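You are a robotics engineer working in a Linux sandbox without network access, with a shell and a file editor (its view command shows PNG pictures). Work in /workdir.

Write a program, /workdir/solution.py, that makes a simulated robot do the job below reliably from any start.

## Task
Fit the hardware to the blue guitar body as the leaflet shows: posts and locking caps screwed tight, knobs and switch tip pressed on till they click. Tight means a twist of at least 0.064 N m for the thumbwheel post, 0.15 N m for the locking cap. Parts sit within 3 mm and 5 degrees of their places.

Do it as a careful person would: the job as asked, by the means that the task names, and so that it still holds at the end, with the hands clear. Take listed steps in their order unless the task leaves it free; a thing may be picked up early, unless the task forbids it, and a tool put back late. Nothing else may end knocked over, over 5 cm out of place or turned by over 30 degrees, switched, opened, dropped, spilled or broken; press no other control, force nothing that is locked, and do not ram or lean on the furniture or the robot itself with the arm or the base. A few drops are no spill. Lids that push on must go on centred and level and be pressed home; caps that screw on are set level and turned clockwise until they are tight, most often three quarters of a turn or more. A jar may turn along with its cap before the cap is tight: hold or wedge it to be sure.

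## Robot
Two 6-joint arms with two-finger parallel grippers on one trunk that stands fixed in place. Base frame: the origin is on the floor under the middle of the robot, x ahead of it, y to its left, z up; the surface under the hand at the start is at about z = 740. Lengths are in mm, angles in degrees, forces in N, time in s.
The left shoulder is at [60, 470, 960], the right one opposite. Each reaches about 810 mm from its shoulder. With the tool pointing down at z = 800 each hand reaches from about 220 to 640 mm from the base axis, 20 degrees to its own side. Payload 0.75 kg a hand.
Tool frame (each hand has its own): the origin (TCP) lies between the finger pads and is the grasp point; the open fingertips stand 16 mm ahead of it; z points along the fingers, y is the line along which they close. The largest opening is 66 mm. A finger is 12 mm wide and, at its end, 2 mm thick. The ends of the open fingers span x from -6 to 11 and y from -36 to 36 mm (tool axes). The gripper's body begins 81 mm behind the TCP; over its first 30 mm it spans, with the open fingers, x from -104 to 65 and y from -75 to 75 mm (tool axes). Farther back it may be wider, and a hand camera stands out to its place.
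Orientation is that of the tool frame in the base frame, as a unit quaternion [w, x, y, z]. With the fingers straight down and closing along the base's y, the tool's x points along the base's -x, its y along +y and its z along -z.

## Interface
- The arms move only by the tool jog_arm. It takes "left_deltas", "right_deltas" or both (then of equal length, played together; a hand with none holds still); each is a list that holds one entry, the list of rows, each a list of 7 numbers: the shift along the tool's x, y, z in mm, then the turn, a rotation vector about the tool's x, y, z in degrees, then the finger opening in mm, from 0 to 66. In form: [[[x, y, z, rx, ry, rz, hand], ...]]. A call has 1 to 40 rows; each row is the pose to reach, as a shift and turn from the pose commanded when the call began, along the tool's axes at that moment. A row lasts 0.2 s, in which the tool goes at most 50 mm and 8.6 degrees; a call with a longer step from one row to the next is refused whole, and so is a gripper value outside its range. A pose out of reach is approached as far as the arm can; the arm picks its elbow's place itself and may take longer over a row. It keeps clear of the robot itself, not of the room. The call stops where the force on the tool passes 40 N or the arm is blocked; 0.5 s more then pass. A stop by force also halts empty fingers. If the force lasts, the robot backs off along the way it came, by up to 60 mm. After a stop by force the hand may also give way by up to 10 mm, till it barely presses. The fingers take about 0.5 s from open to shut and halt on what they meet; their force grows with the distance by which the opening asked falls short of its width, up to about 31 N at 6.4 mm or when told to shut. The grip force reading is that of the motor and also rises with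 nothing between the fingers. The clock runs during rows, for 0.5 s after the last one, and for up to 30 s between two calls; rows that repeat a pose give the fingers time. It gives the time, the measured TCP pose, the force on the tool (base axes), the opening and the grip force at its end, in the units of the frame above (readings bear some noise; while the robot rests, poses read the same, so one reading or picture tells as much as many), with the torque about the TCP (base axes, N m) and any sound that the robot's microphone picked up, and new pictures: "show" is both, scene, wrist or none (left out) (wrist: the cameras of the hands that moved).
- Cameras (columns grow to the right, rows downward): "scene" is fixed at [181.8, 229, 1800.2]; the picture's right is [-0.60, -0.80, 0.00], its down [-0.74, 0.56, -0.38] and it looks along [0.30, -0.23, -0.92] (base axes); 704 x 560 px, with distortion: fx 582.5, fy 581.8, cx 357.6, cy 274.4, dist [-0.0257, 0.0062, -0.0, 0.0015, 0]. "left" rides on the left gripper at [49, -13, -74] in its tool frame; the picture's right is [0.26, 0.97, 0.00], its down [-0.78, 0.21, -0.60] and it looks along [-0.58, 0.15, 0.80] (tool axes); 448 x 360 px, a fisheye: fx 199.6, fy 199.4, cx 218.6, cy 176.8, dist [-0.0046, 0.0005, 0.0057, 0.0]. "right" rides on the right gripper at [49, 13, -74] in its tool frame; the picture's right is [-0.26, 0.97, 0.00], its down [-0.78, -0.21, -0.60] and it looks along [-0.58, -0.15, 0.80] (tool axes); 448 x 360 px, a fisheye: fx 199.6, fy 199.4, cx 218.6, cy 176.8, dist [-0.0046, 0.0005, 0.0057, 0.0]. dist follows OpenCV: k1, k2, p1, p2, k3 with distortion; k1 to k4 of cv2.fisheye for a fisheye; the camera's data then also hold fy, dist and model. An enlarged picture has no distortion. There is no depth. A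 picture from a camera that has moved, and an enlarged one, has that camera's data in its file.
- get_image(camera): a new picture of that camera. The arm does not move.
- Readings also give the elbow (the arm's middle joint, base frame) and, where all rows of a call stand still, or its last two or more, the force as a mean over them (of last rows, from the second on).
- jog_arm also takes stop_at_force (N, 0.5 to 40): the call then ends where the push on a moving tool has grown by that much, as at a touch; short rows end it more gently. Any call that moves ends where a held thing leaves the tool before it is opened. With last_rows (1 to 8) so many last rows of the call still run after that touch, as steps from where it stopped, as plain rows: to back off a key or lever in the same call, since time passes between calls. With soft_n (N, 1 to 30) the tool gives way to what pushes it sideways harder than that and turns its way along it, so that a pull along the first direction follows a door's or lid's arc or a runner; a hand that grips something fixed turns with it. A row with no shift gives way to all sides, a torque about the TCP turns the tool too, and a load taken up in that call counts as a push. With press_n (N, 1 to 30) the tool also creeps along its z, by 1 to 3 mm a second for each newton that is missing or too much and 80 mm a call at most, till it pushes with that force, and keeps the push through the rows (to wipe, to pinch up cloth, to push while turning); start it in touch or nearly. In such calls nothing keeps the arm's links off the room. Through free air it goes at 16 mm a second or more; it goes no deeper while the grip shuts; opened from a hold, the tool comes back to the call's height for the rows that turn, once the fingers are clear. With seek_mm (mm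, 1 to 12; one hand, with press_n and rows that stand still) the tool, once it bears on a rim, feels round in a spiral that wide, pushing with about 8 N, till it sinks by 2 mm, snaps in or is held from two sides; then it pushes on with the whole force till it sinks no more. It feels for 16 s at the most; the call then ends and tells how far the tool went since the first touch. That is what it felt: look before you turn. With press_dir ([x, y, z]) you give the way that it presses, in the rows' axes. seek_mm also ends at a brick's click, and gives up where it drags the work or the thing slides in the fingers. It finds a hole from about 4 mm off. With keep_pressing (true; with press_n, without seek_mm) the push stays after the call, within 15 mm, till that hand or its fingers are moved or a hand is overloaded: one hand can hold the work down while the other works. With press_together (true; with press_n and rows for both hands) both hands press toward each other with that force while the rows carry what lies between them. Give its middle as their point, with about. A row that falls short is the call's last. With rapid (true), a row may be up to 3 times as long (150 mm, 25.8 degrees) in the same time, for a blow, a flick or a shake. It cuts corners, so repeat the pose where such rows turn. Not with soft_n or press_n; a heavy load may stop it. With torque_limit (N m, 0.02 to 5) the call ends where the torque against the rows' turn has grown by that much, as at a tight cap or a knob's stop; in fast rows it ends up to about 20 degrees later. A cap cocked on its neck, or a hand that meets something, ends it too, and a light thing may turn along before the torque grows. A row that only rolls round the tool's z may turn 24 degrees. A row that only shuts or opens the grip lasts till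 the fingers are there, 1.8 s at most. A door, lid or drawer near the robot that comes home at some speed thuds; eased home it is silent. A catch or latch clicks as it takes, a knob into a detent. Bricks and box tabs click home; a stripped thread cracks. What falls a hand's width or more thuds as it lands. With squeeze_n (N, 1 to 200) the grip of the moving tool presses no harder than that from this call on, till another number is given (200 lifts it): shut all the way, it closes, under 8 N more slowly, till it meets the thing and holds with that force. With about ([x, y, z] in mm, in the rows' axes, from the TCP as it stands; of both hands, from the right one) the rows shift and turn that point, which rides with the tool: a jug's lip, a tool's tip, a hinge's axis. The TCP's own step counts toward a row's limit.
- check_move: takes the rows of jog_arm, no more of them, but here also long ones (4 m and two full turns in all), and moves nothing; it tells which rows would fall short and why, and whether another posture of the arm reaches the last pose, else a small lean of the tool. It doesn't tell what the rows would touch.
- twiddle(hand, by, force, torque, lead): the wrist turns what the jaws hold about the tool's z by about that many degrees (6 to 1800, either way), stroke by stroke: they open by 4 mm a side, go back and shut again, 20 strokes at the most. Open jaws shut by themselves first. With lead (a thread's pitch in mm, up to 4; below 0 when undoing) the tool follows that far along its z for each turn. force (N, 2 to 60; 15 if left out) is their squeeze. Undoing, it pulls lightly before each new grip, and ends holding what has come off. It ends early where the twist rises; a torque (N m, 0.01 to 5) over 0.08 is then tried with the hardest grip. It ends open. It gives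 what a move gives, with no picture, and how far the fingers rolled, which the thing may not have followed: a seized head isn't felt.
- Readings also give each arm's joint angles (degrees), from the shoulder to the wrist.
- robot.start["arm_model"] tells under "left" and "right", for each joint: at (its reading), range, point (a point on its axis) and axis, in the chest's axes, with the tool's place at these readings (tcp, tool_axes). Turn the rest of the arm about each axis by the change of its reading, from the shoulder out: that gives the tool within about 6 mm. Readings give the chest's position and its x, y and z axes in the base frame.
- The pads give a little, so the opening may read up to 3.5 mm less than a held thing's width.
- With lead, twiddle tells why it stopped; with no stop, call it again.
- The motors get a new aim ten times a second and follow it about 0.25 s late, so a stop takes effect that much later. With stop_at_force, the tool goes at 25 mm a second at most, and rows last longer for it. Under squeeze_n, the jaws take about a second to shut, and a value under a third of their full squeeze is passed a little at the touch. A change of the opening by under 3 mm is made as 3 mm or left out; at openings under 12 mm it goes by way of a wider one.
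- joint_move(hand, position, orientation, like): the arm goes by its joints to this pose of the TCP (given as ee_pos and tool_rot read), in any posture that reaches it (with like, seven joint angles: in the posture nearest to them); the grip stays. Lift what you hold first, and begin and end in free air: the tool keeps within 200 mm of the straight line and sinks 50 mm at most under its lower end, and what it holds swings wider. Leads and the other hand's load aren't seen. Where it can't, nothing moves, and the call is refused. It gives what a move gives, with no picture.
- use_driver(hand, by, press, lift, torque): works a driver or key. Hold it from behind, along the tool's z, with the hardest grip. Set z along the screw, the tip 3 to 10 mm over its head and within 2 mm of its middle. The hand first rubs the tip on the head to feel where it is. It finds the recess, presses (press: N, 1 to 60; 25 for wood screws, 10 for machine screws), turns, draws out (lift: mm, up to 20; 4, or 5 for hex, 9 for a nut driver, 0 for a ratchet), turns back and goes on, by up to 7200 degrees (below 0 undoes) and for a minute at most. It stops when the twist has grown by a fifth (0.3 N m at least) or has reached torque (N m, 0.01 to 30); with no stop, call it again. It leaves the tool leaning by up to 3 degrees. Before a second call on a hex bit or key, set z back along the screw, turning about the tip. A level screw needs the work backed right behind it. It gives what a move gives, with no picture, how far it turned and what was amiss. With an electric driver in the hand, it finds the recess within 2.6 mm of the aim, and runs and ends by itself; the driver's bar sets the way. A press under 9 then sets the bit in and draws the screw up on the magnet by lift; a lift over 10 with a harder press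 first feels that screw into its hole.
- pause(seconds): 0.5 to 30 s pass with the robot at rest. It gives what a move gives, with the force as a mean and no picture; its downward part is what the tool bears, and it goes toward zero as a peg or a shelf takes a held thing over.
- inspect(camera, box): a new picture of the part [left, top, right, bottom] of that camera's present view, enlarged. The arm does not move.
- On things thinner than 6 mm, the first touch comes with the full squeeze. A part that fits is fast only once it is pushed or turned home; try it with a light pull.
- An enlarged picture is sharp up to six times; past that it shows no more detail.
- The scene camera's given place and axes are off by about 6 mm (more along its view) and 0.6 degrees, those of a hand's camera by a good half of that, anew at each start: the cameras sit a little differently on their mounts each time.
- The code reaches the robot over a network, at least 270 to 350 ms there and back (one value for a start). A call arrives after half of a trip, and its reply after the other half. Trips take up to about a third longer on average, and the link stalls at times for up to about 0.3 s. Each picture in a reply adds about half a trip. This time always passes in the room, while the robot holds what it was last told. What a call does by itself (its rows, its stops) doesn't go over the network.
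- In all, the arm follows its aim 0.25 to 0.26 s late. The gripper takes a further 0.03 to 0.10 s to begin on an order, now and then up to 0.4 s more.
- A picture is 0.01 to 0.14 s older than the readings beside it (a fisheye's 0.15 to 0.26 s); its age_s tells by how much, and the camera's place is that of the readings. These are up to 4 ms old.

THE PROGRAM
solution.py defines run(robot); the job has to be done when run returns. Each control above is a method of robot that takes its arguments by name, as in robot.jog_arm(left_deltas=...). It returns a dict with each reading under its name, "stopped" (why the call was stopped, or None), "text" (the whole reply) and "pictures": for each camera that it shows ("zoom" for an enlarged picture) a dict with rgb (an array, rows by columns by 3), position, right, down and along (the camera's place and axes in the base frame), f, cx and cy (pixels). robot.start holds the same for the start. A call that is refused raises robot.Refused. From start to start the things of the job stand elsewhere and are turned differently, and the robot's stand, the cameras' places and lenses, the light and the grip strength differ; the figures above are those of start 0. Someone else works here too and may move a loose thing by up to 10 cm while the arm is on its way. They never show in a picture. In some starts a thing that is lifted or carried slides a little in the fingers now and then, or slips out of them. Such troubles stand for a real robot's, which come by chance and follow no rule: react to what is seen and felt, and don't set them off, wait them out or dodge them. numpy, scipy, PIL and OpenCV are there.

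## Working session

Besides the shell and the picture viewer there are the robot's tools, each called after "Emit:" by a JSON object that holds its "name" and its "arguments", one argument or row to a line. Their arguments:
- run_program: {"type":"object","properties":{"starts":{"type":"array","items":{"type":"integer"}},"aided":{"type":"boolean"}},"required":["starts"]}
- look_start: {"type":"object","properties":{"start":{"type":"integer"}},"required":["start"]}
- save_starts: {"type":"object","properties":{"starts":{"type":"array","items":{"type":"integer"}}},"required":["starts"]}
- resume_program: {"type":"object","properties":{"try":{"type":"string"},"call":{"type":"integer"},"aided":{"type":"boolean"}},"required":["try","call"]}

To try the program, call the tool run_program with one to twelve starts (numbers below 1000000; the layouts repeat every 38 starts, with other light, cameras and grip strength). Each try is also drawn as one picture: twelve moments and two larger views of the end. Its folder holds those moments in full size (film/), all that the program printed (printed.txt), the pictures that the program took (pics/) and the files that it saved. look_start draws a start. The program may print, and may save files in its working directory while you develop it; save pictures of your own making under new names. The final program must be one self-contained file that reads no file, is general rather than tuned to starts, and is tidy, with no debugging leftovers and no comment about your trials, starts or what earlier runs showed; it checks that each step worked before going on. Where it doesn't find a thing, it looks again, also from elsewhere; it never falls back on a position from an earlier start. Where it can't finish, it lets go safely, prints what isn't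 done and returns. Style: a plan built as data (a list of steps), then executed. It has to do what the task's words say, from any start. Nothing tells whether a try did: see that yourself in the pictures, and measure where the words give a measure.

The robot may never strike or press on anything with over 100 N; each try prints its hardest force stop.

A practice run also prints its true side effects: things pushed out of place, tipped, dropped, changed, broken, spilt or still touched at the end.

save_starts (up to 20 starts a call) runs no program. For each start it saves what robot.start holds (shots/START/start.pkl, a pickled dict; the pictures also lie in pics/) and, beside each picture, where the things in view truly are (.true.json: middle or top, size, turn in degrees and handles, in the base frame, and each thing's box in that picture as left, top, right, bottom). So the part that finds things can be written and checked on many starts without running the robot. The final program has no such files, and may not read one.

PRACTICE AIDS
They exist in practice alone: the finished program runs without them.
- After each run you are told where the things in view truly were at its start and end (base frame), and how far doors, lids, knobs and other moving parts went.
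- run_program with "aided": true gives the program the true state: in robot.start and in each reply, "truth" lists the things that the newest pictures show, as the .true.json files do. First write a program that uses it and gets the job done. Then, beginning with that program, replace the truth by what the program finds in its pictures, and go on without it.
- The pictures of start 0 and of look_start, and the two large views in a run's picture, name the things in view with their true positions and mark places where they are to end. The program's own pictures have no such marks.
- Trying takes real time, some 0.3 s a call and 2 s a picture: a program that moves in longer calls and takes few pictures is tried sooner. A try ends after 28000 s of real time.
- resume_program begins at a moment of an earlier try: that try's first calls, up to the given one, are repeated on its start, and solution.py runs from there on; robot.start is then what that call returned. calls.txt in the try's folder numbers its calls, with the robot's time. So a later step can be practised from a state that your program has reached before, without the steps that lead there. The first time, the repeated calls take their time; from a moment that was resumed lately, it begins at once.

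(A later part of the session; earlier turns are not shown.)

```bash
cd /workdir; cat s/d_view.py s/e_bench.py s/e_find.py
```

```text
# -------------------------------------------------------------------- vision

Fit = namedtuple('Fit', 'pose score information seen')
Edges = namedtuple('Edges', 'points pixels normals slopes weights outward')


class View:
    """A picture, the pose of its camera, and the shapes that stand in the way."""

    def __init__(self, picture, camera, screens=(), tint=0.0):
        self.rgb, self.camera, self.screens, self.tint = picture['rgb'], camera, list(screens), tint
        self.focal = np.array([picture['f'], picture.get('fy', picture['f'])])
        self.centre = np.array([picture['cx'], picture['cy']])
        self.fisheye = picture.get('model') == 'fisheye'
        self.bend = np.r_[picture['dist'][::-1], 1] if self.fisheye else None
        self.size = np.array(self.rgb.shape[1::-1])
        self.use(self.rgb)

    def use(self, image):
        """Take the edges from this image."""
        image = cv2.GaussianBlur(np.atleast_3d(image).astype(np.float32), (0, 0), 0.8)
        self.slope = [cv2.Sobel(image, cv2.CV_32F, *axis, scale=1 / 8) for axis in ((1, 0), (0, 1))]
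        self.grain = 1.5 + 3 * np.median(norm(np.dstack(self.slope), axis=2))

    @property
    def eye(self):
        return self.camera[:3, 3]

    def project(self, points):
        local = apply(inverse(self.camera), points)
        side, ahead = local[..., :2], local[..., 2:]
        if self.fisheye:
            angle = np.arctan2(norm(side, axis=-1, keepdims=True), ahead)
            return unit(side) * angle * np.polyval(self.bend, angle ** 2) * self.focal + self.centre
        return side / np.maximum(ahead, 1e-3) * self.focal + self.centre

    def rays(self, pixels):
        side = (np.asarray(pixels, float) - self.centre) / self.focal
        ahead = np.ones_like(side[..., :1])
        if self.fisheye:
            angle = spread = norm(side, axis=-1, keepdims=True)
            for _ in range(4):
                angle = spread / np.polyval(self.bend, angle ** 2)
            side, ahead = unit(side) * np.sin(angle), np.cos(angle)
        return unit(np.concatenate([side, ahead], axis=-1)) @ self.camera[:3, :3].T

    def on_level(self, pixels, z):
        rays = self.rays(pixels)
        return self.eye + rays * (z - self.eye[2]) / np.minimum(rays[..., 2:], -1e-3)

    def sample(self, image, points):
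        """The values of an image of this view at the points."""
        columns, rows = np.clip(self.project(points) + 0.5, 0, self.size - 1).astype(int).T
        return image[rows, columns]

    def shows(self, points, border=3):
        """Which of the points lie in the picture with nothing in front of them."""
        pixels = self.project(points)
        shown = ((pixels > border) & (pixels < self.size - 1 - border)).all(axis=1)
        if self.fisheye:
            shown &= norm(pixels - self.centre, axis=1) < 1.05 * self.focal[0]
        for shape, place, margin in self.screens:
            back = inverse(place)
            shown[shown] = ~shape.hides(apply(back, points[shown]), apply(back, self.eye), margin)
        return shown

    def edges_of(self, shape, place):
        """Where the shape's edges would lie in the picture, and how they move with it."""
        seen, silhouette = shape.visible_edges(apply(inverse(place), self.eye))
        points = apply(place, shape.points[seen])
        shown = self.shows(points)
        seen, points = seen[shown], points[shown]
        pixels, *shifted = self.project(points + 0.01 * np.eye(4, 3, -1)[:, None])
        rates = np.stack(shifted - pixels, axis=-1) / 0.01
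        steps = np.einsum('nij,nj->ni', rates, shape.steps[seen] @ place[:3, :3].T)
        normals = unit(steps[:, ::-1] * [1, -1])
        slopes = np.einsum('ni,nij->nj', normals, rates)
        outward = np.sign((slopes * ((shape.left + shape.right)[seen] @ place[:3, :3].T)).sum(axis=1))
        return Edges(points, pixels, normals, slopes, np.minimum(norm(steps, axis=1) / 4, 1),
                     outward * silhouette[shown])

    def edges_near(self, edges, reach):
        """The offsets and strengths of the picture's edges across each expected one."""
        offsets = np.arange(-np.ceil(reach) - 1, np.ceil(reach) + 2)
        where = (edges.pixels[:, None] + offsets[:, None] * edges.normals[:, None]).astype(np.float32)
        dx, dy = (np.atleast_3d(cv2.remap(slope, where, None, cv2.INTER_LINEAR)) for slope in self.slope)
        nx, ny = edges.normals.T[:, :, None, None]
        across, along = norm(dx * nx + dy * ny, axis=2), norm(dx * ny - dy * nx, axis=2)
        before, here, after = across[:, :-2], across[:, 1:-1], across[:, 2:]
        peak = (here > before) & (here >= after)
        clean = (np.maximum(here - along[:, 1:-1], 0) / self.grain) ** 2
        shift = 0.5 * (before - after) / np.minimum(before - 2 * here + after, -1e-6)
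        return offsets[1:-1] + shift * peak, peak * clean / (1 + clean)


def fit(views, shape, start, spread, reach, expected=None):
    """The pose near the start at which the shape's edges match the pictures best.

    spread: the standard deviations (or covariance) of the pose about the expected one.
    reach: how many pixels off the edges may be at the start.
    """
    expected = start if expected is None else expected
    prior = np.eye(7) / 0.4 ** 2        # the seventh unknown: how far blur widens the silhouette
    prior[:6, :6] = np.linalg.inv(np.diag(np.square(spread)) if np.ndim(spread) == 1 else spread)
    place, bloom = start, 0.0
    while True:
        reach = max(reach, 3)
        sampled = [(view, view.edges_of(shape, place)) for view in views]
        sampled = [(edges, *view.edges_near(edges, reach)) for view, edges in sampled if len(edges.points)]
        if not sampled:
            return Fit(place, 0.0, np.zeros((6, 6)), 0.0)
        edges = Edges(*map(np.concatenate, zip(*[sample[0] for sample in sampled])))
        offsets, strengths = (np.vstack([sample[k] for sample in sampled]) for k in (1, 2))
        rates = np.c_[edges.slopes, np.radians(np.cross(edges.points - place[:3, 3], edges.slopes)), edges.outward]
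        pull = prior @ np.r_[change_to(expected, place), 0]
        change = np.r_[np.zeros(6), bloom]
        for width in np.geomspace(reach / 2.2, reach / 4.5, 5):
            match = strengths * np.exp(-0.5 * ((offsets - (rates @ change)[:, None]) / width) ** 2)
            share = match / (match.sum(axis=1, keepdims=True) + 0.15) * edges.weights[:, None] / width ** 2
            information = rates.T @ (rates * share.sum(axis=1, keepdims=True))
            change = np.linalg.solve(information + prior, rates.T @ (share * offsets).sum(axis=1) + pull)
        place, bloom = moved(place, change[:6]), change[6]
        if reach == 3:
            break
        reach /= 1.7
    match = strengths * np.exp(-0.5 * (offsets - (rates @ change)[:, None]) ** 2)
    information = information[:6, :6] - np.outer(*[information[6, :6]] * 2) / (information + prior)[6, 6]
    return Fit(place, np.average(match.max(axis=1), weights=edges.weights), information, edges.weights.sum())



# --------------------------------------------------------------------- bench

class Relief:
    """Heights over the bench, on a grid of millimetres."""

    CORNER, SIZE = np.array([-380, -620]), (860, 1240)

    def __init__(self, heights):
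        self.heights = np.array(np.broadcast_to(heights, self.SIZE), np.float32)

    def add(self, points, top=None, convex=True):
        """Raise the cells under a solid to its top."""
        cells = np.round(points[:, 1::-1] - self.CORNER[::-1]).astype(np.int32)
        low, high = np.maximum(cells.min(axis=0), 0), np.maximum(cells.max(axis=0) + 1, 0)
        patch = self.heights[low[1]:high[1], low[0]:high[0]]
        if patch.size:
            mask = np.zeros(patch.shape, np.uint8)
            cv2.fillPoly(mask, [(cv2.convexHull(cells) if convex else cells) - low], 1)
            np.maximum(patch, points[:, 2].max() if top is None else top, out=patch, where=mask > 0)

    def at(self, points):
        cells = (np.asarray(points)[..., :2] - self.CORNER + 0.5).astype(np.intp)
        return self.heights[cells[..., 0].clip(0, self.SIZE[0] - 1), cells[..., 1].clip(0, self.SIZE[1] - 1)]

    def widened(self, margin):
        return Relief(cv2.dilate(self.heights, cv2.getStructuringElement(cv2.MORPH_ELLIPSE, (2 * margin + 1,) * 2)))


GROUND = Relief(TABLE)
for solid in [MAT_BOARD, NECK_POCKET] + RACKS:
    GROUND.add(solid)
GROUND.add(OUTLINE, 0, convex=False)
BODY_AREA = Relief(np.where(GROUND.heights > -20, 0, TABLE)).widened(3)
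BODY_FACE = Relief(np.where(GROUND.heights == 0, 0, 1))
for at in CAVITIES:
    BODY_FACE.add(oblong(35.5, 19.5, 1, at))
BODY_FACE = BODY_FACE.widened(3)
SCATTER = 1.5 * np.array([X, -X, Y, -Y])
TABLE_TOP = oblong(275, 560, TABLE, (55, -10))
LEAFLET = np.array([(x, y, TABLE + z) for x, z in ((0, 0), (145, 260), (170, 0)) for y in (-212, 212)])
LEAFLET_SHAPE = Shape([LEAFLET], spacing=100)
FITTINGS = ([lathe((7, 0), (7, 2), at=at, sides=12) for at in BUSHINGS + STUDS + POTS]
            + [lathe((3, 0), (3, 22.6), at=at, sides=8) for at in STUDS]
            + [lathe((3, 0), (3, 15.4), at=at, sides=8) for at in POTS]
            + [lathe((16, 0), (16, 1), at=SWITCH), lathe((7, 0), (7, 4), at=SWITCH), lathe((2, 0), (2, 15), at=SWITCH)])


def colour_classes(rgb, tint):
    """How far each pixel looks gold, light grey or dark. The mat and the table share one tint."""
    red, green, blue = cv2.split(cv2.GaussianBlur(rgb.astype(np.float32), (0, 0), 0.8) + 10)
    cool = np.log(blue / red) - tint - 0.1 * ramp(red, 160, 265)
    grey = ramp(cool, 0.08, 0.24) * ramp(np.log(blue / red), 0.45, 0.25)
    yellow = ramp(cool, -0.05, -0.2) * ramp(np.log(blue / green), -0.35, -0.6) * ramp(red, 55, 80)
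    gold = np.maximum.reduce([ramp(cool, -0.25, -0.45) * ramp(red, 55, 80), yellow, 0.5 * ramp(blue, 235, 255)])
    dark = np.maximum(grey * ramp(green, 130, 90), ramp(np.maximum(red, blue), 60, 45))
    return np.dstack([gold, grey * ramp(green, 70, 110), dark]).astype(np.float32)


def tint_of(views):
    """The ratio of blue to red in which a camera shows the mat."""
    points = np.mgrid[-160:160:8, -420:420:8, MAT:MAT + 1].reshape(3, -1).T
    points = points[GROUND.widened(30).at(points) == MAT]
    colours = np.vstack([view.sample(view.rgb, points[view.shows(points)]) for view in views]) + 10.0
    return np.median(np.log(colours[:, 2] / colours[:, 0]))


def best_match(scores, spots, weights, headings):
    """The pose at which a pattern of weighted spots collects most from scores(points) on the table."""
    step, half = 3, 250
    cells = np.mgrid[-half:half, -half:half].transpose(1, 2, 0) * step
    image = scores(cells).astype(np.float32)
    reach = int(norm(spots, axis=1).max() / step) + 1
    results = []
    for heading in headings:
        pattern = np.zeros((2 * reach + 1,) * 2, np.float32)
        np.add.at(pattern, tuple((np.round(spots @ turn(Z * heading)[:2, :2].T / step).astype(int) + reach).T), weights)
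        _, score, _, (column, row) = cv2.minMaxLoc(cv2.filter2D(image, -1, pattern, borderType=cv2.BORDER_CONSTANT))
        results.append((score / abs(weights).sum(), heading, *cells[row, column]))
    score, heading, x, y = max(results)
    return pose((x, y, 0), turn(Z * heading)), score


def find_body(view):
    """The rough pose of the blue body in a picture, and how well it matches."""
    def scores(cells):
        points = np.c_[cells.reshape(-1, 2), np.zeros(cells.size // 2)]
        colours = view.sample(view.rgb, points)
        return ((2 * blueness(colours) - 1) * (colours.max(axis=1) > 70) * view.shows(points)).reshape(cells.shape[:2])
    spots = np.mgrid[-150:150:3, -210:210:3].reshape(2, -1).T
    spots = spots[GROUND.at(spots) == 0]
    return best_match(scores, spots, np.ones(len(spots)), range(-12, 13, 4))


def blueness(rgb):
    rgb = rgb.astype(np.float32)
    return np.clip((rgb[..., 2] - rgb[..., 0] - 8) / (rgb[..., 2] + 20) * 5, 0, 1)


def find_leaflet(views):
    """The leaflet's pose: where the bare table ends behind the mat."""
    def scores(cells):
        points = np.c_[cells.reshape(-1, 2), np.full(cells.size // 2, TABLE)]
        behind = np.flatnonzero((points[:, 0] > 172) & (points[:, 0] < 420) & (abs(points[:, 1]) < 420))
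        bare, paper = np.zeros((2, len(points)))
        for view in views:
            shown = behind[view.shows(points[behind]) & (GROUND.at(view.on_level(view.project(points[behind]), 0)) < 0)]
            red, green, blue = view.sample(view.rgb, points[shown]).T + 10.0
            cool = np.log(blue / red) - view.tint
            bare[shown] += (abs(cool - 0.05) < 0.15) & (green > 100)
            paper[shown] += (cool > 0.25) & (green > 100)
        return np.where(bare > 0.3 * paper, -1, np.sign(paper)).reshape(cells.shape[:2])
    spots = np.mgrid[-18:60:3, -234:235:3].reshape(2, -1).T
    inside = (spots[:, 0] >= 0) & (abs(spots[:, 1]) <= 210)
    rim = (spots[:, 0] < 18) | (abs(spots[:, 1]) > 186)
    return best_match(scores, spots[rim], np.where(inside, 1.0, -1.0)[rim], np.arange(-21, 22, 1.5))


# ------------------------------------------------------------- finding parts

Found = namedtuple('Found', 'kind pose score level')      # level: whether it lies squarely on level ground
UNSEEN = 0.35       # what a hidden pixel counts for as any colour


def middle_of(part):
    return apply(part.pose, part.kind.middle)


def outline_in(view, points):
    """The outline of a convex solid in a picture, cut off behind the camera."""
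    points = points[(points - view.eye) @ view.camera[:3, 2] > 5]
    return cv2.convexHull(np.clip(view.project(points), -1e4, 1e4).astype(np.int32)) if len(points) else None


def classify(view, known=()):
    """Give a view its colour classes, and mark the pixels where a loose part could show."""
    view.classes = colour_classes(view.rgb, view.tint)
    pixels = np.mgrid[:view.size[1]:4, :view.size[0]:4][::-1].reshape(2, -1).T + 1.5
    points = view.on_level(pixels, TABLE)
    free = (abs(points[:, :2] - TABLE_TOP[:, :2].mean(axis=0)) < np.ptp(TABLE_TOP[:, :2], axis=0) / 2).all(axis=1)
    free[free] = view.shows(points[free], -5)
    on_body = np.array([BODY_AREA.at(view.on_level(pixels, z)) == 0 for z in np.linspace(MAT, 0, 6)])
    top = view.on_level(pixels, 0)
    free &= ~on_body.any(axis=0)
    free[on_body[-1]] = view.shows(top[on_body[-1]], -5) & (BODY_FACE.at(top[on_body[-1]]) == 0)
    view.free = cv2.resize(free.reshape(view.size[::-1] // 4).astype(np.uint8), tuple(view.size), interpolation=0)
    hide(view, known)


def hide(view, solids, margin=1.5):
    """Mark the pixels that known solids explain."""
    for points in solids:
        outline = outline_in(view, points)
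        if outline is not None:
            cv2.fillConvexPoly(view.free, outline, 0)
            cv2.polylines(view.free, [outline], True, 0, int(2 * margin * scale_at(view, points.mean(axis=0))) + 1)


def scale_at(view, point):
    """Pixels to the millimetre."""
    return view.focal[0] / norm(point - view.eye)


class Window:
    """A square of a view's colour classes around a point, as seen face on."""

    def __init__(self, view, centre, half, cell):
        self.eye, self.centre, self.cell, self.half = view.eye, centre, cell, int(half / cell) + 1
        self.ahead = unit(centre - view.eye)
        right = unit(np.cross(self.ahead, view.camera[:3, 1]))
        self.axes = np.array([right, np.cross(self.ahead, right)])
        cells = np.mgrid[-self.half:self.half + 1, -self.half:self.half + 1][::-1].transpose(1, 2, 0)
        where = view.project(centre + cells * cell @ self.axes).astype(np.float32)
        blur = max(cell * scale_at(view, centre) / 2, 0.3)
        free = cv2.remap(view.free.astype(np.float32), where, None, cv2.INTER_LINEAR)[..., None]
        classes = cv2.remap(cv2.GaussianBlur(view.classes, (0, 0), blur), where, None, cv2.INTER_LINEAR)
        self.classes = classes * free + UNSEEN * (1 - free)

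    def pattern(self, kind, place, half):
        """Weights that favour the kind's colours on it, and none of them around it."""
        def fill(image, points, value):
            sight = apply(place, points) - self.eye
            cells = sight @ self.axes.T * (norm(self.centre - self.eye) / self.cell / (sight @ self.ahead))[:, None]
            cv2.fillConvexPoly(image, cv2.convexHull(((cells + half) * 16).astype(np.int32)), value, shift=4)
        shape, paint = np.zeros((2, 2 * half + 1, 2 * half + 1), np.uint8)
        for piece in kind.pieces:
            fill(shape, piece, 1)
        above = apply(inverse(place), self.eye)[2]
        for colour, patch in kind.paint:
            if patch is kind.paint[0][1] or above > patch[:, 2].min() or len(kind.paint) != 2:
                fill(paint, patch, colour + 1)
        inside = paint[..., None] == np.arange(1, 4)
        around = (cv2.dilate(shape, np.ones((5, 5), np.uint8)) > shape)[..., None] & inside.any(axis=(0, 1))
        weights = inside / np.maximum(inside.sum(axis=(0, 1)), 1) * np.sqrt(inside.sum(axis=(0, 1)))
        return (weights / max(weights.sum(), 1) - around / max(around.any(axis=2).sum(), 1)).astype(np.float32)


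def colour_score(kind, place, view):
    """How well a view's colours bear out a part at this pose, from 0 to 1."""
    window = Window(view, apply(place, kind.middle), 1.2 * kind.radius, kind.radius / 24)
    return (window.pattern(kind, place, window.half) * window.classes).sum()


def levels_under(kind, place):
    """The lowest and highest ground near a part, and the ground under its middle."""
    heights = GROUND.at(apply(place, kind.shape.points * [1.05, 1.05, 1]) + SCATTER[:, None])
    return heights.min(), heights.max(), GROUND.at(apply(place, kind.middle))


def guesses(kind, view, pixel, reach, rests, count):
    """The resting poses near a line of sight whose silhouettes match the colours best."""
    level = next((z for z in (0, MAT) if GROUND.at(view.on_level(pixel, z + kind.middle[2])) >= z), TABLE)
    centre = view.on_level(pixel, level + kind.middle[2])
    cell = kind.radius / (24 if kind.radius > 30 else 14)
    half = int(kind.radius / cell) + 4
    window = Window(view, centre, (half + 1) * cell + reach, cell)
    results = []
    for rest in rests:
        best = []
        for heading in kind.headings(rest, 6 if kind.radius > 30 else 15):
            place = kind.resting(rest, heading, centre, level)
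            scores = cv2.matchTemplate(window.classes, window.pattern(kind, place, half), cv2.TM_CCORR)
            _, score, _, cells = cv2.minMaxLoc(scores)
            shift = (np.array(cells) + half - window.half) * cell @ window.axes
            best.append((score, heading, pose(shift - window.ahead * shift[2] / window.ahead[2]) @ place))
        peaks = [this for last, this, following in zip(best[-1:] + best, best, best[1:] + best[:1])
                 if this[0] >= max(last[0], following[0])]
        results += [(score, place) for score, _, place in peaks]
    results.sort(key=lambda result: -result[0])
    return [place for score, place in results[:count] if score > max(0.2, results[0][0] - 0.25)]


def slid(place, view, rise):
    """A pose moved along the line of sight until it is higher by the rise."""
    sight = place[:3, 3] - view.eye
    return pose(sight * rise / sight[2]) @ place


def refine(kind, guess, views):
    """The part as it lies near a guessed resting pose: squarely on one level, or tilted at a step."""
    def lowest(place):
        return apply(place, kind.corners)[:, 2].min()

    def result(found, level):
        colours = np.mean([colour_score(kind, found.pose, view) for view in views])
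        return Found(kind, found.pose, (found.score + colours) / 2, level)

    reach = np.clip(0.15 * kind.radius * scale_at(views[0], guess[:3, 3]), 3, 12)
    low, high, _ = levels_under(kind, guess)
    results = []
    for level in {low, high, GROUND.at(guess[:3, 3])}:
        start = slid(guess, views[0], level - lowest(guess))
        if level in levels_under(kind, start):
            found = fit(views, kind.shape, start, [4, 4, 0.3, 0.3, 0.3, 10], reach)
            results.append(result(found, len(set(levels_under(kind, found.pose))) == 1 or lies_flat(kind, found.pose)))
    if high > low:
        found = fit(views, kind.shape, slid(guess, views[0], (low + high) / 2 - lowest(guess)), [4, 4, 4, 12, 12, 10], reach)
        start = slid(found.pose, views[0], min(levels_under(kind, found.pose)) - lowest(found.pose))
        tilted = result(fit(views, kind.shape, start, [2, 2, 1, 5, 5, 5], reach / 2), False)
        results.append(tilted._replace(score=tilted.score - 0.02))
    return max(results, key=lambda found: found.score, default=Found(kind, guess, 0, False))


def lies_flat(kind, place):
    """Whether a part that overhangs a step is borne by the level under its middle."""
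    level = apply(place, kind.corners)[:, 2].min()
    return (abs(GROUND.at(apply(place, kind.middle) + 2 * SCATTER) - level) < 1).all() and \
        levels_under(kind, place)[1] < level + 1


def search(kind, views, pixel, reach, rests=None):
    """The best match for a kind of part around a pixel of the first view."""
    results = []
    for guess in guesses(kind, views[0], pixel, reach, rests or kind.rests, 4):
        corners = apply(guess, kind.corners[::4])
        others = [view for view in views[1:] if view.shows(corners).mean() > 0.8]
        others.sort(key=lambda view: -scale_at(view, guess[:3, 3]))
        results.append(refine(kind, guess, views[:1] + others[:2]))
    return max(results, key=lambda found: found.score, default=Found(kind, np.eye(4), 0, False))


def patches(view):
    """The unexplained coloured patches of a view: their middle pixels, sizes, main colours and wholeness."""
    strong = ((view.classes.max(axis=2) > 0.55) & (view.free > 0)).astype(np.uint8)
    count, labels, boxes, _ = cv2.connectedComponentsWithStats(cv2.morphologyEx(strong, cv2.MORPH_CLOSE, np.ones((5, 5))))
    cut = set(labels[cv2.erode(view.free, np.ones((5, 5)), borderValue=0) == 0])
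    for label in range(1, count):
        left, top, width, height, area = boxes[label]
        pixel = np.array([left + width / 2, top + height / 2])
        scale = scale_at(view, view.on_level(pixel, MAT))
        if area > max(14 * scale ** 2, 10):
            yield pixel, max(width, height) / scale, view.classes[labels == label].mean(axis=0), label not in cut


def find_parts(views, large):
    """The large or the small parts that explain the first view's patches. They are then marked as explained."""
    view, parts = views[0], []
    for pixel, size, colours, whole in sorted(patches(view), key=lambda patch: -patch[1]):
        for _ in range(3):
            kinds = [kind for kind in KINDS if (kind.radius > 30) == large and size > 0.7 * kind.radius
                     and max(colours[colour] for colour, _ in kind.paint) > 0.5 * colours.max()]
            matches = [search(kind, views, pixel, max(size - kind.radius, kind.radius) / 2) for kind in kinds]
            best = max(matches, key=lambda found: found.score, default=None)
            if best is None or best.score < 0.45 or view.shows(apply(best.pose, best.kind.corners)).mean() < 0.85:
                break
            parts.append(best)
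            for other in views:
                hide(other, [apply(best.pose, piece) for piece in best.kind.pieces])
            if size < 2.6 * best.kind.radius:
                break
    return parts
```

```bash
cd /workdir; cat s/f_kinematics.py s/g_hand.py s/h_bench.py
```

```text
# ---------------------------------------------------------------- kinematics

SIDES = {'left': -1, 'right': 1}
JOINT_AXES = np.array([Z, Y, Y, Z, Y, Z])
LINKS = np.array([[0, 0, 0], [59.55, 0, 300], [0, 0, 300], [0, 0, 0], [0, 0, 0], [0, 0, 199.74]])
JOINT_RANGE = np.array([[-150, -95, 20, -160, 12, -168], [150, 66, 168, 160, 120, 168]])
LONGEST_SPAN = 592
MOUNTS = {'left': pose((48.63, -12.85, -73.8), turn((-31.18, -23.96, 72.45))),
          'right': pose((48.63, 12.85, -73.8), turn((-25.72, -33.37, 100.82)))}


def chain(joints):
    """The joints' axes and origins and the tool's pose, seen from the shoulder."""
    rotation, place, axes, origins = np.eye(3), np.zeros(3), [], []
    for angle, axis, link in zip(joints, JOINT_AXES, LINKS):
        axes.append(rotation @ axis)
        origins.append(place)
        rotation = rotation @ turn(axis * angle)
        place = place + rotation @ link
    return np.array(axes), np.array(origins), pose(place, rotation)


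def forward(joints):
    return chain(joints)[2]


def span_of(tools):
    """How far the wrist is from the shoulder."""
    return norm(tools[..., :3, 3] - LINKS[5, 2] * tools[..., :3, 2], axis=-1)


def backward(tools):
    """The joint angles for tool poses seen from the shoulder; NaN beyond the arm's reach."""
    wrist = tools[..., :3, 3] - LINKS[5, 2] * tools[..., :3, 2]
    upper, lower, span = norm(LINKS[1]), norm(LINKS[2]), span_of(tools)
    span = np.where((span > 10) & (span < upper + lower), span, np.nan)
    crank = np.arctan2(LINKS[1, 0], LINKS[1, 2])
    waist = np.arctan2(wrist[..., 1], wrist[..., 0])
    shoulder = np.arccos(wrist[..., 2] / span) - np.arccos((upper ** 2 + span ** 2 - lower ** 2) / (2 * upper * span))
    elbow = np.arccos((span ** 2 - upper ** 2 - lower ** 2) / (2 * upper * lower))
    cos, sin, cos_pitch, sin_pitch = np.cos(waist), np.sin(waist), np.cos(shoulder + elbow), np.sin(shoulder + elbow)
    forearm = np.stack([cos * cos_pitch, sin * cos_pitch, -sin_pitch, -sin, cos, 0 * cos,
                        cos * sin_pitch, sin * sin_pitch, cos_pitch], axis=-1).reshape(*cos.shape, 3, 3)
    rest = np.moveaxis(forearm @ tools[..., :3, :3], (-2, -1), (0, 1))
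    return np.degrees(np.stack([waist, shoulder - crank, elbow + crank, np.arctan2(rest[1, 2], rest[0, 2]),
                                np.arccos(rest[2, 2].clip(-1, 1)), np.arctan2(rest[2, 1], -rest[2, 0])], axis=-1))


def jacobian(joints):
    """The tool's shift and turn for one degree of each joint."""
    axes, origins, tool = chain(joints)
    return np.vstack([np.radians(np.cross(axes, tool[:3, 3] - origins)).T, axes.T])


def weight_on(joints):
    """Gravity's torque about each joint, roughly in N m."""
    axes, origins, tool = chain(joints)
    centres = np.array([0.65 * origins[2], (origins[2] + origins[3]) / 2, apply(tool, (-15, 0, -110))])
    carried = np.array([[1, 1, 1], [1, 1, 1], [0, 1, 1], [0, 0, 1], [0, 0, 1], [0, 0, 1]])
    levers = carried @ centres - carried.sum(axis=1, keepdims=True) * origins
    return (axes[:, 1] * levers[:, 0] - axes[:, 0] * levers[:, 1]) / 100


class Calibration:
    """Where a hand and its camera truly are, as learnt from pictures of known shapes."""

    SHIFT, OFFSET, FLEX, MOUNT = slice(0, 3), slice(3, 9), slice(9, 15), slice(15, 21)
    SPREAD = np.r_[70, 70, 4, 2, 0.7, 0.8, 3, 3, 3, 1e-3, 0.05, 0.1, 0.3, 0.3, 0.3, 3.5, 3.5, 4, 0.3, 0.3, 0.3]
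    PLAY = np.r_[0.35, 0.35, 0.35, 0.1, 0.1, 0.1]

    def __init__(self, side, shoulder):
        self.side, self.nominal = side, shoulder
        self.errors, self.sightings = np.zeros(len(self.SPREAD)), []
        self.covariance = np.diag(self.SPREAD ** 2)

    @property
    def shoulder(self):
        return pose(self.errors[self.SHIFT]) @ self.nominal

    @property
    def mount(self):
        return moved(MOUNTS[self.side], self.errors[self.MOUNT])

    def bend(self, joints):
        return self.errors[self.OFFSET] + self.errors[self.FLEX] * weight_on(joints)

    def tool(self, joints):
        return self.shoulder @ forward(joints + self.bend(joints))

    def camera(self, joints):
        return self.tool(joints) @ self.mount

    def joints(self, tool):
        """The joint readings at which the tool truly has this pose."""
        true = backward(inverse(self.shoulder) @ tool)
        return true if np.isnan(true[0]) else true - self.bend(true - self.errors[self.OFFSET])

    def strain(self, tools):
        """The rough joint readings for many tool poses, and how awkward each pose is; infinite out of reach."""
        tools = inverse(self.shoulder) @ tools
        joints, span = backward(tools) - self.errors[self.OFFSET], span_of(tools)
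        room = np.minimum(joints - JOINT_RANGE[0], JOINT_RANGE[1] - joints).min(axis=-1)
        return joints, np.where((room > 0) & (span < LONGEST_SPAN), ramp(span, 560, 600) ** 2 + ramp(room, 15, 0), np.inf)

    def note(self, joints, seen, information):
        """Add a shape's pose as the camera saw it: the body's, or with no joints the fingers'."""
        self.sightings.append((joints, seen, information))

    def misfits(self, errors):
        self.errors = errors
        rows = [errors / self.SPREAD]
        for joints, seen, information in self.sightings:
            camera = self.mount if joints is None else self.camera(joints)
            rows.append(information @ change_to(np.eye(4), camera @ seen))
        return np.concatenate(rows)

    def solve(self):
        result = least_squares(self.misfits, self.errors, x_scale=self.SPREAD, loss='soft_l1', f_scale=2, max_nfev=12)
        self.errors, self.covariance = result.x, np.linalg.inv(result.jac.T @ result.jac)

    def weigh(self, found, eye, play):
        """The weights for a fit's misfit, allowing for the play of the arm."""
        covariance = np.linalg.inv(found.information / 4 + np.eye(6) * 1e-4) + spread_about(pose(eye), np.eye(4), play)
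        return np.linalg.cholesky(np.linalg.inv(covariance)).T



# ---------------------------------------------------------------------- hands

PINCH = np.array([3.4, 0.5, 14.75])        # the middle between the fingertips, in the tool's frame
FINGER_SECTIONS = np.array([(16, -1.8, 8.5, 0, 2), (-9, -9.2, 17.2, 1.7, 12.8), (-34, -19, 24.5, 3, 22),
                            (-75, -30, 30, 3, 45)])      # z, then the spans in x and y
FINGER = np.array([(x, y, z - 16 + PINCH[2]) for z in (16, 13, 10, 6, 1, -4, -10, -17, -25, -34, -50, -70)
                   for section in [[np.interp(-z, -FINGER_SECTIONS[:, 0], side) for side in FINGER_SECTIONS.T]]
                   for x in np.linspace(*section[1:3], 3 if z > 8 else 5) for y in section[3:]])
HOUSING = np.array([(x, y, z) for x in (-42, -6, 30) for y in range(-75, 76, 25) for z in (-72, -103)]
                   + [(x, y, z) for x, z in ((-70, -100), (-100, -92), (-118, -118), (-76, -140)) for y in (-21, 0, 21)]
                   + [(x, y, z) for x, z in ((47, -67), (63, -80), (60, -105)) for y in (-26, -9, 9, 26)]
                   + [(x, y, z) for x in (-35, 35) for y in (-42, 42) for z in (-140, -185, -230)], float)


def finger_points(opening):
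    """Points on both fingers, in the tool's frame."""
    return np.vstack([(FINGER + Y * opening / 2) * [1, side, 1] + Y * PINCH[1] for side in (1, -1)])


def gripper_shape(opening):
    points = finger_points(opening).reshape(2, -1, 3)
    return Shape([*points, block(45, 90, -110, -75, (-10, 0))], spacing=50)


def fingertips(opening):
    """The ends of the fingers as their camera sees them."""
    end = np.array([(-1.8, 0, 0), (8.5, 0, 0), (-1.3, 2, 0), (8, 2, 0),
                    (-9.2, 1.7, -25), (17.2, 1.7, -25), (-9.2, 12.8, -25), (13, 12.8, -25)]) + Y * opening / 2
    shape = Shape([end * [1, side, 1] + PINCH * [0, 1, 1] for side in (1, -1)], spacing=1.5)
    shape.sharp &= shape.points[:, 2] > PINCH[2] - 24.5
    return shape


def pointing(heading, lean):
    """A tool's turn: fingers down and their camera toward the heading's back, then leaned toward the heading."""
    return turn(Z * heading) @ turn(Y * (180 - lean))


def paced(waypoints, speed=1.0):
    """Joint angles a row apart along straight joint moves through the waypoints, eased in and out."""
    dense = np.vstack([waypoints[:1]] + [np.linspace(a, b, int(abs(b - a).max() / 3) + 2)[1:]
                                         for a, b in zip(waypoints, waypoints[1:])])
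    tools = [forward(joints) for joints in dense]
    steps = [max(norm(change[:3]) / 42, norm(change[3:]) / 7.5, 1e-6) for change in map(change_to, tools[1:], tools)]
    progress = np.r_[0, np.cumsum(steps)] / speed
    count = int(progress[-1] + min(2.2, 0.9 + 3 * np.sqrt(progress[-1])))
    pace = np.minimum(np.minimum(np.arange(count) + 1, np.arange(count, 0, -1)), 2.5) if count else np.ones(1)
    return np.array([np.interp(np.cumsum(pace) / pace.sum() * progress[-1], progress, angles) for angles in dense.T]).T


class Hand:
    """One arm with its gripper and camera. It leads each joint by that joint's sag and friction."""

    HOME = pose((250, 0, 60), pointing(0, 0))
    STIFFNESS = np.radians([43, 265, 227, 10.4, 37, 10.4])     # N m for a degree

    def __init__(self, robot, side):
        sign = SIDES[side]
        self.robot, self.side, self.fold = robot, side, np.array([sign, 1, 1, sign, 1, sign])
        self.base = np.array([60, -470 * sign, 960])
        self.model = Calibration(side, pose(self.base - (490, -70, 793)))
        self.lead = np.array([[0, 0, -0.1, 0, -0.1, 0], [0.1, 0.8, 0.38, 0.16, 0.16, 0.16]]).T     # sag, friction
        self.doubt = np.array([np.diag([0.2, 0.3 * friction]) ** 2 for friction in self.lead[:, 1]])
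        self.opening, self.tint, self.lens_shifts = 66.0, 0.0, []
        self.lens = View(robot.start['pictures'][side], np.eye(4))
        self.read(robot.start)
        self.aim = None

    def read(self, reply):
        """Take in a reply's readings. The joint angles are rounded, so the tool's pose refines them."""
        self.reply = reply
        joints = np.array(reply[f'{self.side}_joint angles'])[[0, 1, 3, 4, 5, 6]] * self.fold
        tool = pose(reply[f'{self.side}_ee_pos'] - self.base,
                    Rotation.from_quat(np.roll(reply[f'{self.side}_tool_rot'], -1)).as_matrix())
        self.joints = joints + np.linalg.lstsq(np.vstack([jacobian(joints), 1.4 * np.eye(6)]),
                                               np.r_[change_to(tool, forward(joints)), np.zeros(6)], rcond=None)[0]
        self.width = reply[f'{self.side}_grip_width']
        if self.side in reply.get('pictures', {}):
            read_camera = self.camera_in(reply['pictures'][self.side]) @ inverse(MOUNTS[self.side])
            self.lens_shifts.append(read_camera[:3, 3] - forward(self.joints)[:3, 3])

    @property
    def tool(self):
        return self.model.tool(self.joints)

    def camera_in(self, picture):
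        u, _, vt = np.linalg.svd(np.array([picture['right'], picture['down'], picture['along']]).T)
        return pose(picture['position'] - self.base, u @ vt)

    def view_of(self, picture, screens):
        """A view from this hand's camera; the picture's data also tell where the arm was."""
        read_tool = pose(-np.median(self.lens_shifts, axis=0)) @ self.camera_in(picture) @ inverse(MOUNTS[self.side])
        self.joints = backward(read_tool)
        fingers = gripper_shape(self.width), self.tool, 0.5 if self.opening < self.width else 2
        view = View(picture, self.model.camera(self.joints), [fingers, *screens], self.tint)
        view.joints, view.tool = self.joints, self.tool
        return view

    def zoom(self, points, screens=()):
        """An enlarged view that takes in the points."""
        self.lens.camera = self.model.camera(self.joints)
        pixels = self.lens.project(points)
        half = np.clip(np.ptp(pixels, axis=0).max() / 2, 30, 150)
        middle = np.clip((pixels.min(axis=0) + pixels.max(axis=0)) / 2, half, self.lens.size - half)
        box = [int(round(value)) for value in (*(middle - half), *(middle + half))]
        return self.view_of(self.robot.inspect(camera=self.side, box=box)['pictures']['zoom'], screens)

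    def resume(self):
        """Tell the arm its pose outright, since rows count from the pose that it was last told."""
        self.aim = self.joints + self.offset(self.joints, 0)
        tool = forward(self.aim)
        self.read(self.robot.joint_move(
            hand=self.side, position=(tool[:3, 3] + self.base).tolist(),
            orientation=np.roll(Rotation.from_matrix(tool[:3, :3]).as_quat(), 1).tolist()))

    def offset(self, joints, sense):
        """How far the aim has to lead the joints while they move in the given senses."""
        return self.lead[:, 0] - Y[[0, 1, 0, 0, 0, 0]] * 0.15 * (weight_on(joints)[1] - 6.5) + sense * self.lead[:, 1]

    def send(self, aims, opening=None, **options):
        """Give the motors a row for each aim. Tells whether the rows ran to their end."""
        self.opening = self.opening if opening is None else float(np.clip(opening, 0, 66))
        tools = [forward(self.aim)]
        for last, aim in zip([self.aim, *aims], aims):
            change = change_to(forward(aim), tools[-1])
            count = int(max(norm(change[:3]) / 48, norm(change[3:]) / 8.3)) + 1
            tools += [forward(between) for between in np.linspace(last, aim, count + 1)[1:]]
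        for first in range(0, len(tools) - 1, 40):
            steps = inverse(tools[first]) @ np.array(tools[first + 1:first + 41])
            rows = [[*step[:3, 3].tolist(), *turn_of(step).tolist(), self.opening] for step in steps]
            extra = options if first + 41 >= len(tools) else {}
            self.read(self.robot.jog_arm(**{f'{self.side}_deltas': [rows]}, **extra))
            if self.reply['stopped']:
                self.resume()
                return False
        self.aim = aims[-1]
        return True

    def move(self, *waypoints, speed=1.0, free=True, relax=True, **options):
        """Go through joint waypoints. What a move in free air falls short by teaches the lead."""
        if self.aim is None:
            self.resume()
        start, goal = self.joints, waypoints[-1]
        path, aims, sense = paced(np.array([start, *waypoints]), speed), [], np.zeros(6)
        marks = start
        for joints in path:
            moving = abs(joints - marks) > 0.02
            sense, marks = np.where(moving, np.sign(joints - marks), sense), np.where(moving, joints, marks)
            aims.append(joints + self.offset(joints, sense))
        aims += aims[-1:] * 2 + [goal + self.offset(goal, 0)] * relax
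        completed = self.send(aims, **options)
        if completed and free:
            self.learn(goal - self.joints, sense, goal - start)
        return completed

    def learn(self, shortfall, sense, travel):
        for joint in np.flatnonzero(sense):
            doubt, part = self.doubt[joint], np.array([1, sense[joint]])
            doubt += np.diag([0.02 + 0.002 * abs(travel[joint]), 0.003 + 0.0005 * abs(travel[joint])]) ** 2
            gain = doubt @ part / (part @ doubt @ part + 0.06 ** 2)
            self.lead[joint] += gain * np.clip(shortfall[joint], -0.6, 0.6)
            doubt -= np.outer(gain, part @ doubt)

    def grip(self, opening, **options):
        """Open or shut the fingers where they are."""
        return self.send([self.aim], opening, **options)

    def line_to(self, tool, step=12):
        """The joint waypoints of a straight move."""
        start = self.tool
        change = change_to(tool, start)
        count = int(norm(change[:3]) / step) + 1
        return [self.within_reach(moved(start, change * (k + 1) / count)) for k in range(count)]

    def within_reach(self, tool):
        """The joints for a tool pose, drawn in toward the shoulder if the arm is too short for it."""
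        for _ in range(100):
            if span_of(inverse(self.model.shoulder) @ tool) < LONGEST_SPAN + 6:
                break
            tool = pose(2 * unit(self.model.shoulder[:3, 3] - apply(tool, -LINKS[5])) * [1, 1, 0]) @ tool
        return self.model.joints(tool)

    def rates(self, point):
        """How a point of the tool's frame shifts, and the tool turns, for a degree of each joint."""
        rates = jacobian(self.joints + self.model.bend(self.joints))
        rates[:3] += np.radians(np.cross(rates[3:].T, self.tool[:3, :3] @ point)).T
        return rates

    def dip(self, point):
        """The way that a point of the tool's frame goes for each millimetre that the shoulder alone lowers it."""
        way = self.rates(point)[:3, 1]
        return way / -way[2]

    def settle(self, tool, point=PINCH, within=(0.8, 0.8, 1.5), tries=4):
        """Bring a point of the tool's frame to where it is at a tool pose, moving as few of the big joints as may be.

        within: the tolerances across the way that the shoulder lowers the point, along it, and in the heading.
        """
        across, along, heading = within
        weights = np.diag(1 / np.array([across, across, along, 1.5, 1.5, heading]))
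        weights[:2, 2] = self.dip(point)[:2] / across
        for attempt in range(tries + 1):
            error = weights @ np.r_[apply(tool, point) - apply(self.tool, point), change_to(tool, self.tool)[3:]]
            if (abs(error) < 1).all() or attempt == tries:
                return (abs(error) < 2).all()
            rates = weights @ self.rates(point)
            for joints in ([3, 4, 5], [1, 3, 4, 5], [0, 3, 4, 5], [0, 1, 3, 4, 5], list(range(6))):
                step = np.zeros(6)
                step[joints] = np.linalg.lstsq(rates[:, joints], error, rcond=None)[0]
                if (abs(error - rates @ step) < 0.7).all():
                    break
            self.move(self.joints + step)

    def sink(self, depth, point):
        """Lower a point of the tool's frame by the shoulder alone, so that no other joint slips."""
        return self.move(self.joints + Y[[0, 1, 0, 0, 0, 0]] * depth / -self.rates(point)[2, 1], free=False)

    def push(self, force, point):
        """Lean on the joints' springs so that a point of the tool's frame pushes with a force."""
        torques = np.degrees(self.rates(point)[:3].T @ force) / 1000
        aim = self.joints + self.offset(self.joints, ramp(torques / self.STIFFNESS, -0.1, 0.1) * 2 - 1) + torques / self.STIFFNESS
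        return self.send(list(np.linspace(self.aim, aim, 4)[1:]) + [aim] * 2)


class Bench:
    """What is known of the things on the bench."""

    def __init__(self):
        self.loose, self.fitted = [], []
        self.leaflet, self.leaflet_width = pose((190, 0, 0)), 1.8
        self.platform = -240

    def screens(self, without=None):
        """What may hide the body's landmarks from a camera."""
        return [(part.kind.screen, part.pose, 1) for part in self.fitted if part.kind.shape is not without]

    def forget(self, part):
        self.loose = [other for other in self.loose if other is not part]

    def solids(self, without=None):
        return FITTINGS + [apply(part.pose, piece) for part in self.loose + self.fitted if part is not without
                           for piece in part.kind.pieces]

    def obstacles(self, without=None):
        relief = Relief(GROUND.heights)
        for solid in self.solids(without):
            relief.add(solid)
        for back in range(-4, 145, 4):
            half = 212 * self.leaflet_width + 6
            relief.add(apply(self.leaflet, oblong(90, half, TABLE + 1.8 * (back + 8), (back + 90, 0))))
        relief.add(oblong(200, 700, 45, (self.platform - 200, 0)))
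        return Obstacles(relief)


class Obstacles:
    """Tells how much room a gripper has."""

    def __init__(self, relief):
        self.relief, self.near, self.wary, self.wide = relief, *(relief.widened(margin) for margin in (1, 3, 9))

    def clearance(self, relief, tools, points):
        points = np.swapaxes(tools[..., :3, :3].astype(np.float32) @ points.T.astype(np.float32)
                             + tools[..., :3, 3:].astype(np.float32), -1, -2)
        return (points[..., 2] - relief.at(points)).min(axis=-1)

    def tightness(self, tools, opening):
        """How tight it is around the gripper at each pose; infinite if it touches something."""
        fingers = finger_points(opening)
        least = np.minimum(self.clearance(self.near, tools, fingers), self.clearance(self.wide, tools, HOUSING) - 3)
        costs = 0.6 * ramp(least, 2, 0.4) + (self.clearance(self.wary, tools, fingers) < 0) + (least < 0.4) * (6 - 2 * least)
        return np.where(least > -1.5, costs, np.inf)

    def passable(self, tools, opening, load=np.zeros((0, 3))):
        return self.clearance(self.wide, tools, np.vstack([finger_points(opening)[::2], HOUSING, load])) > 12

    def in_sight(self, eyes, point):
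        """Whether nothing rises into the lines from a point to the eyes."""
        lines = point + unit(eyes - point)[..., None, :] * np.geomspace(22, 250, 24)[:, None]
        return (lines[..., 2] > self.wary.at(lines)).all(axis=-1)
```

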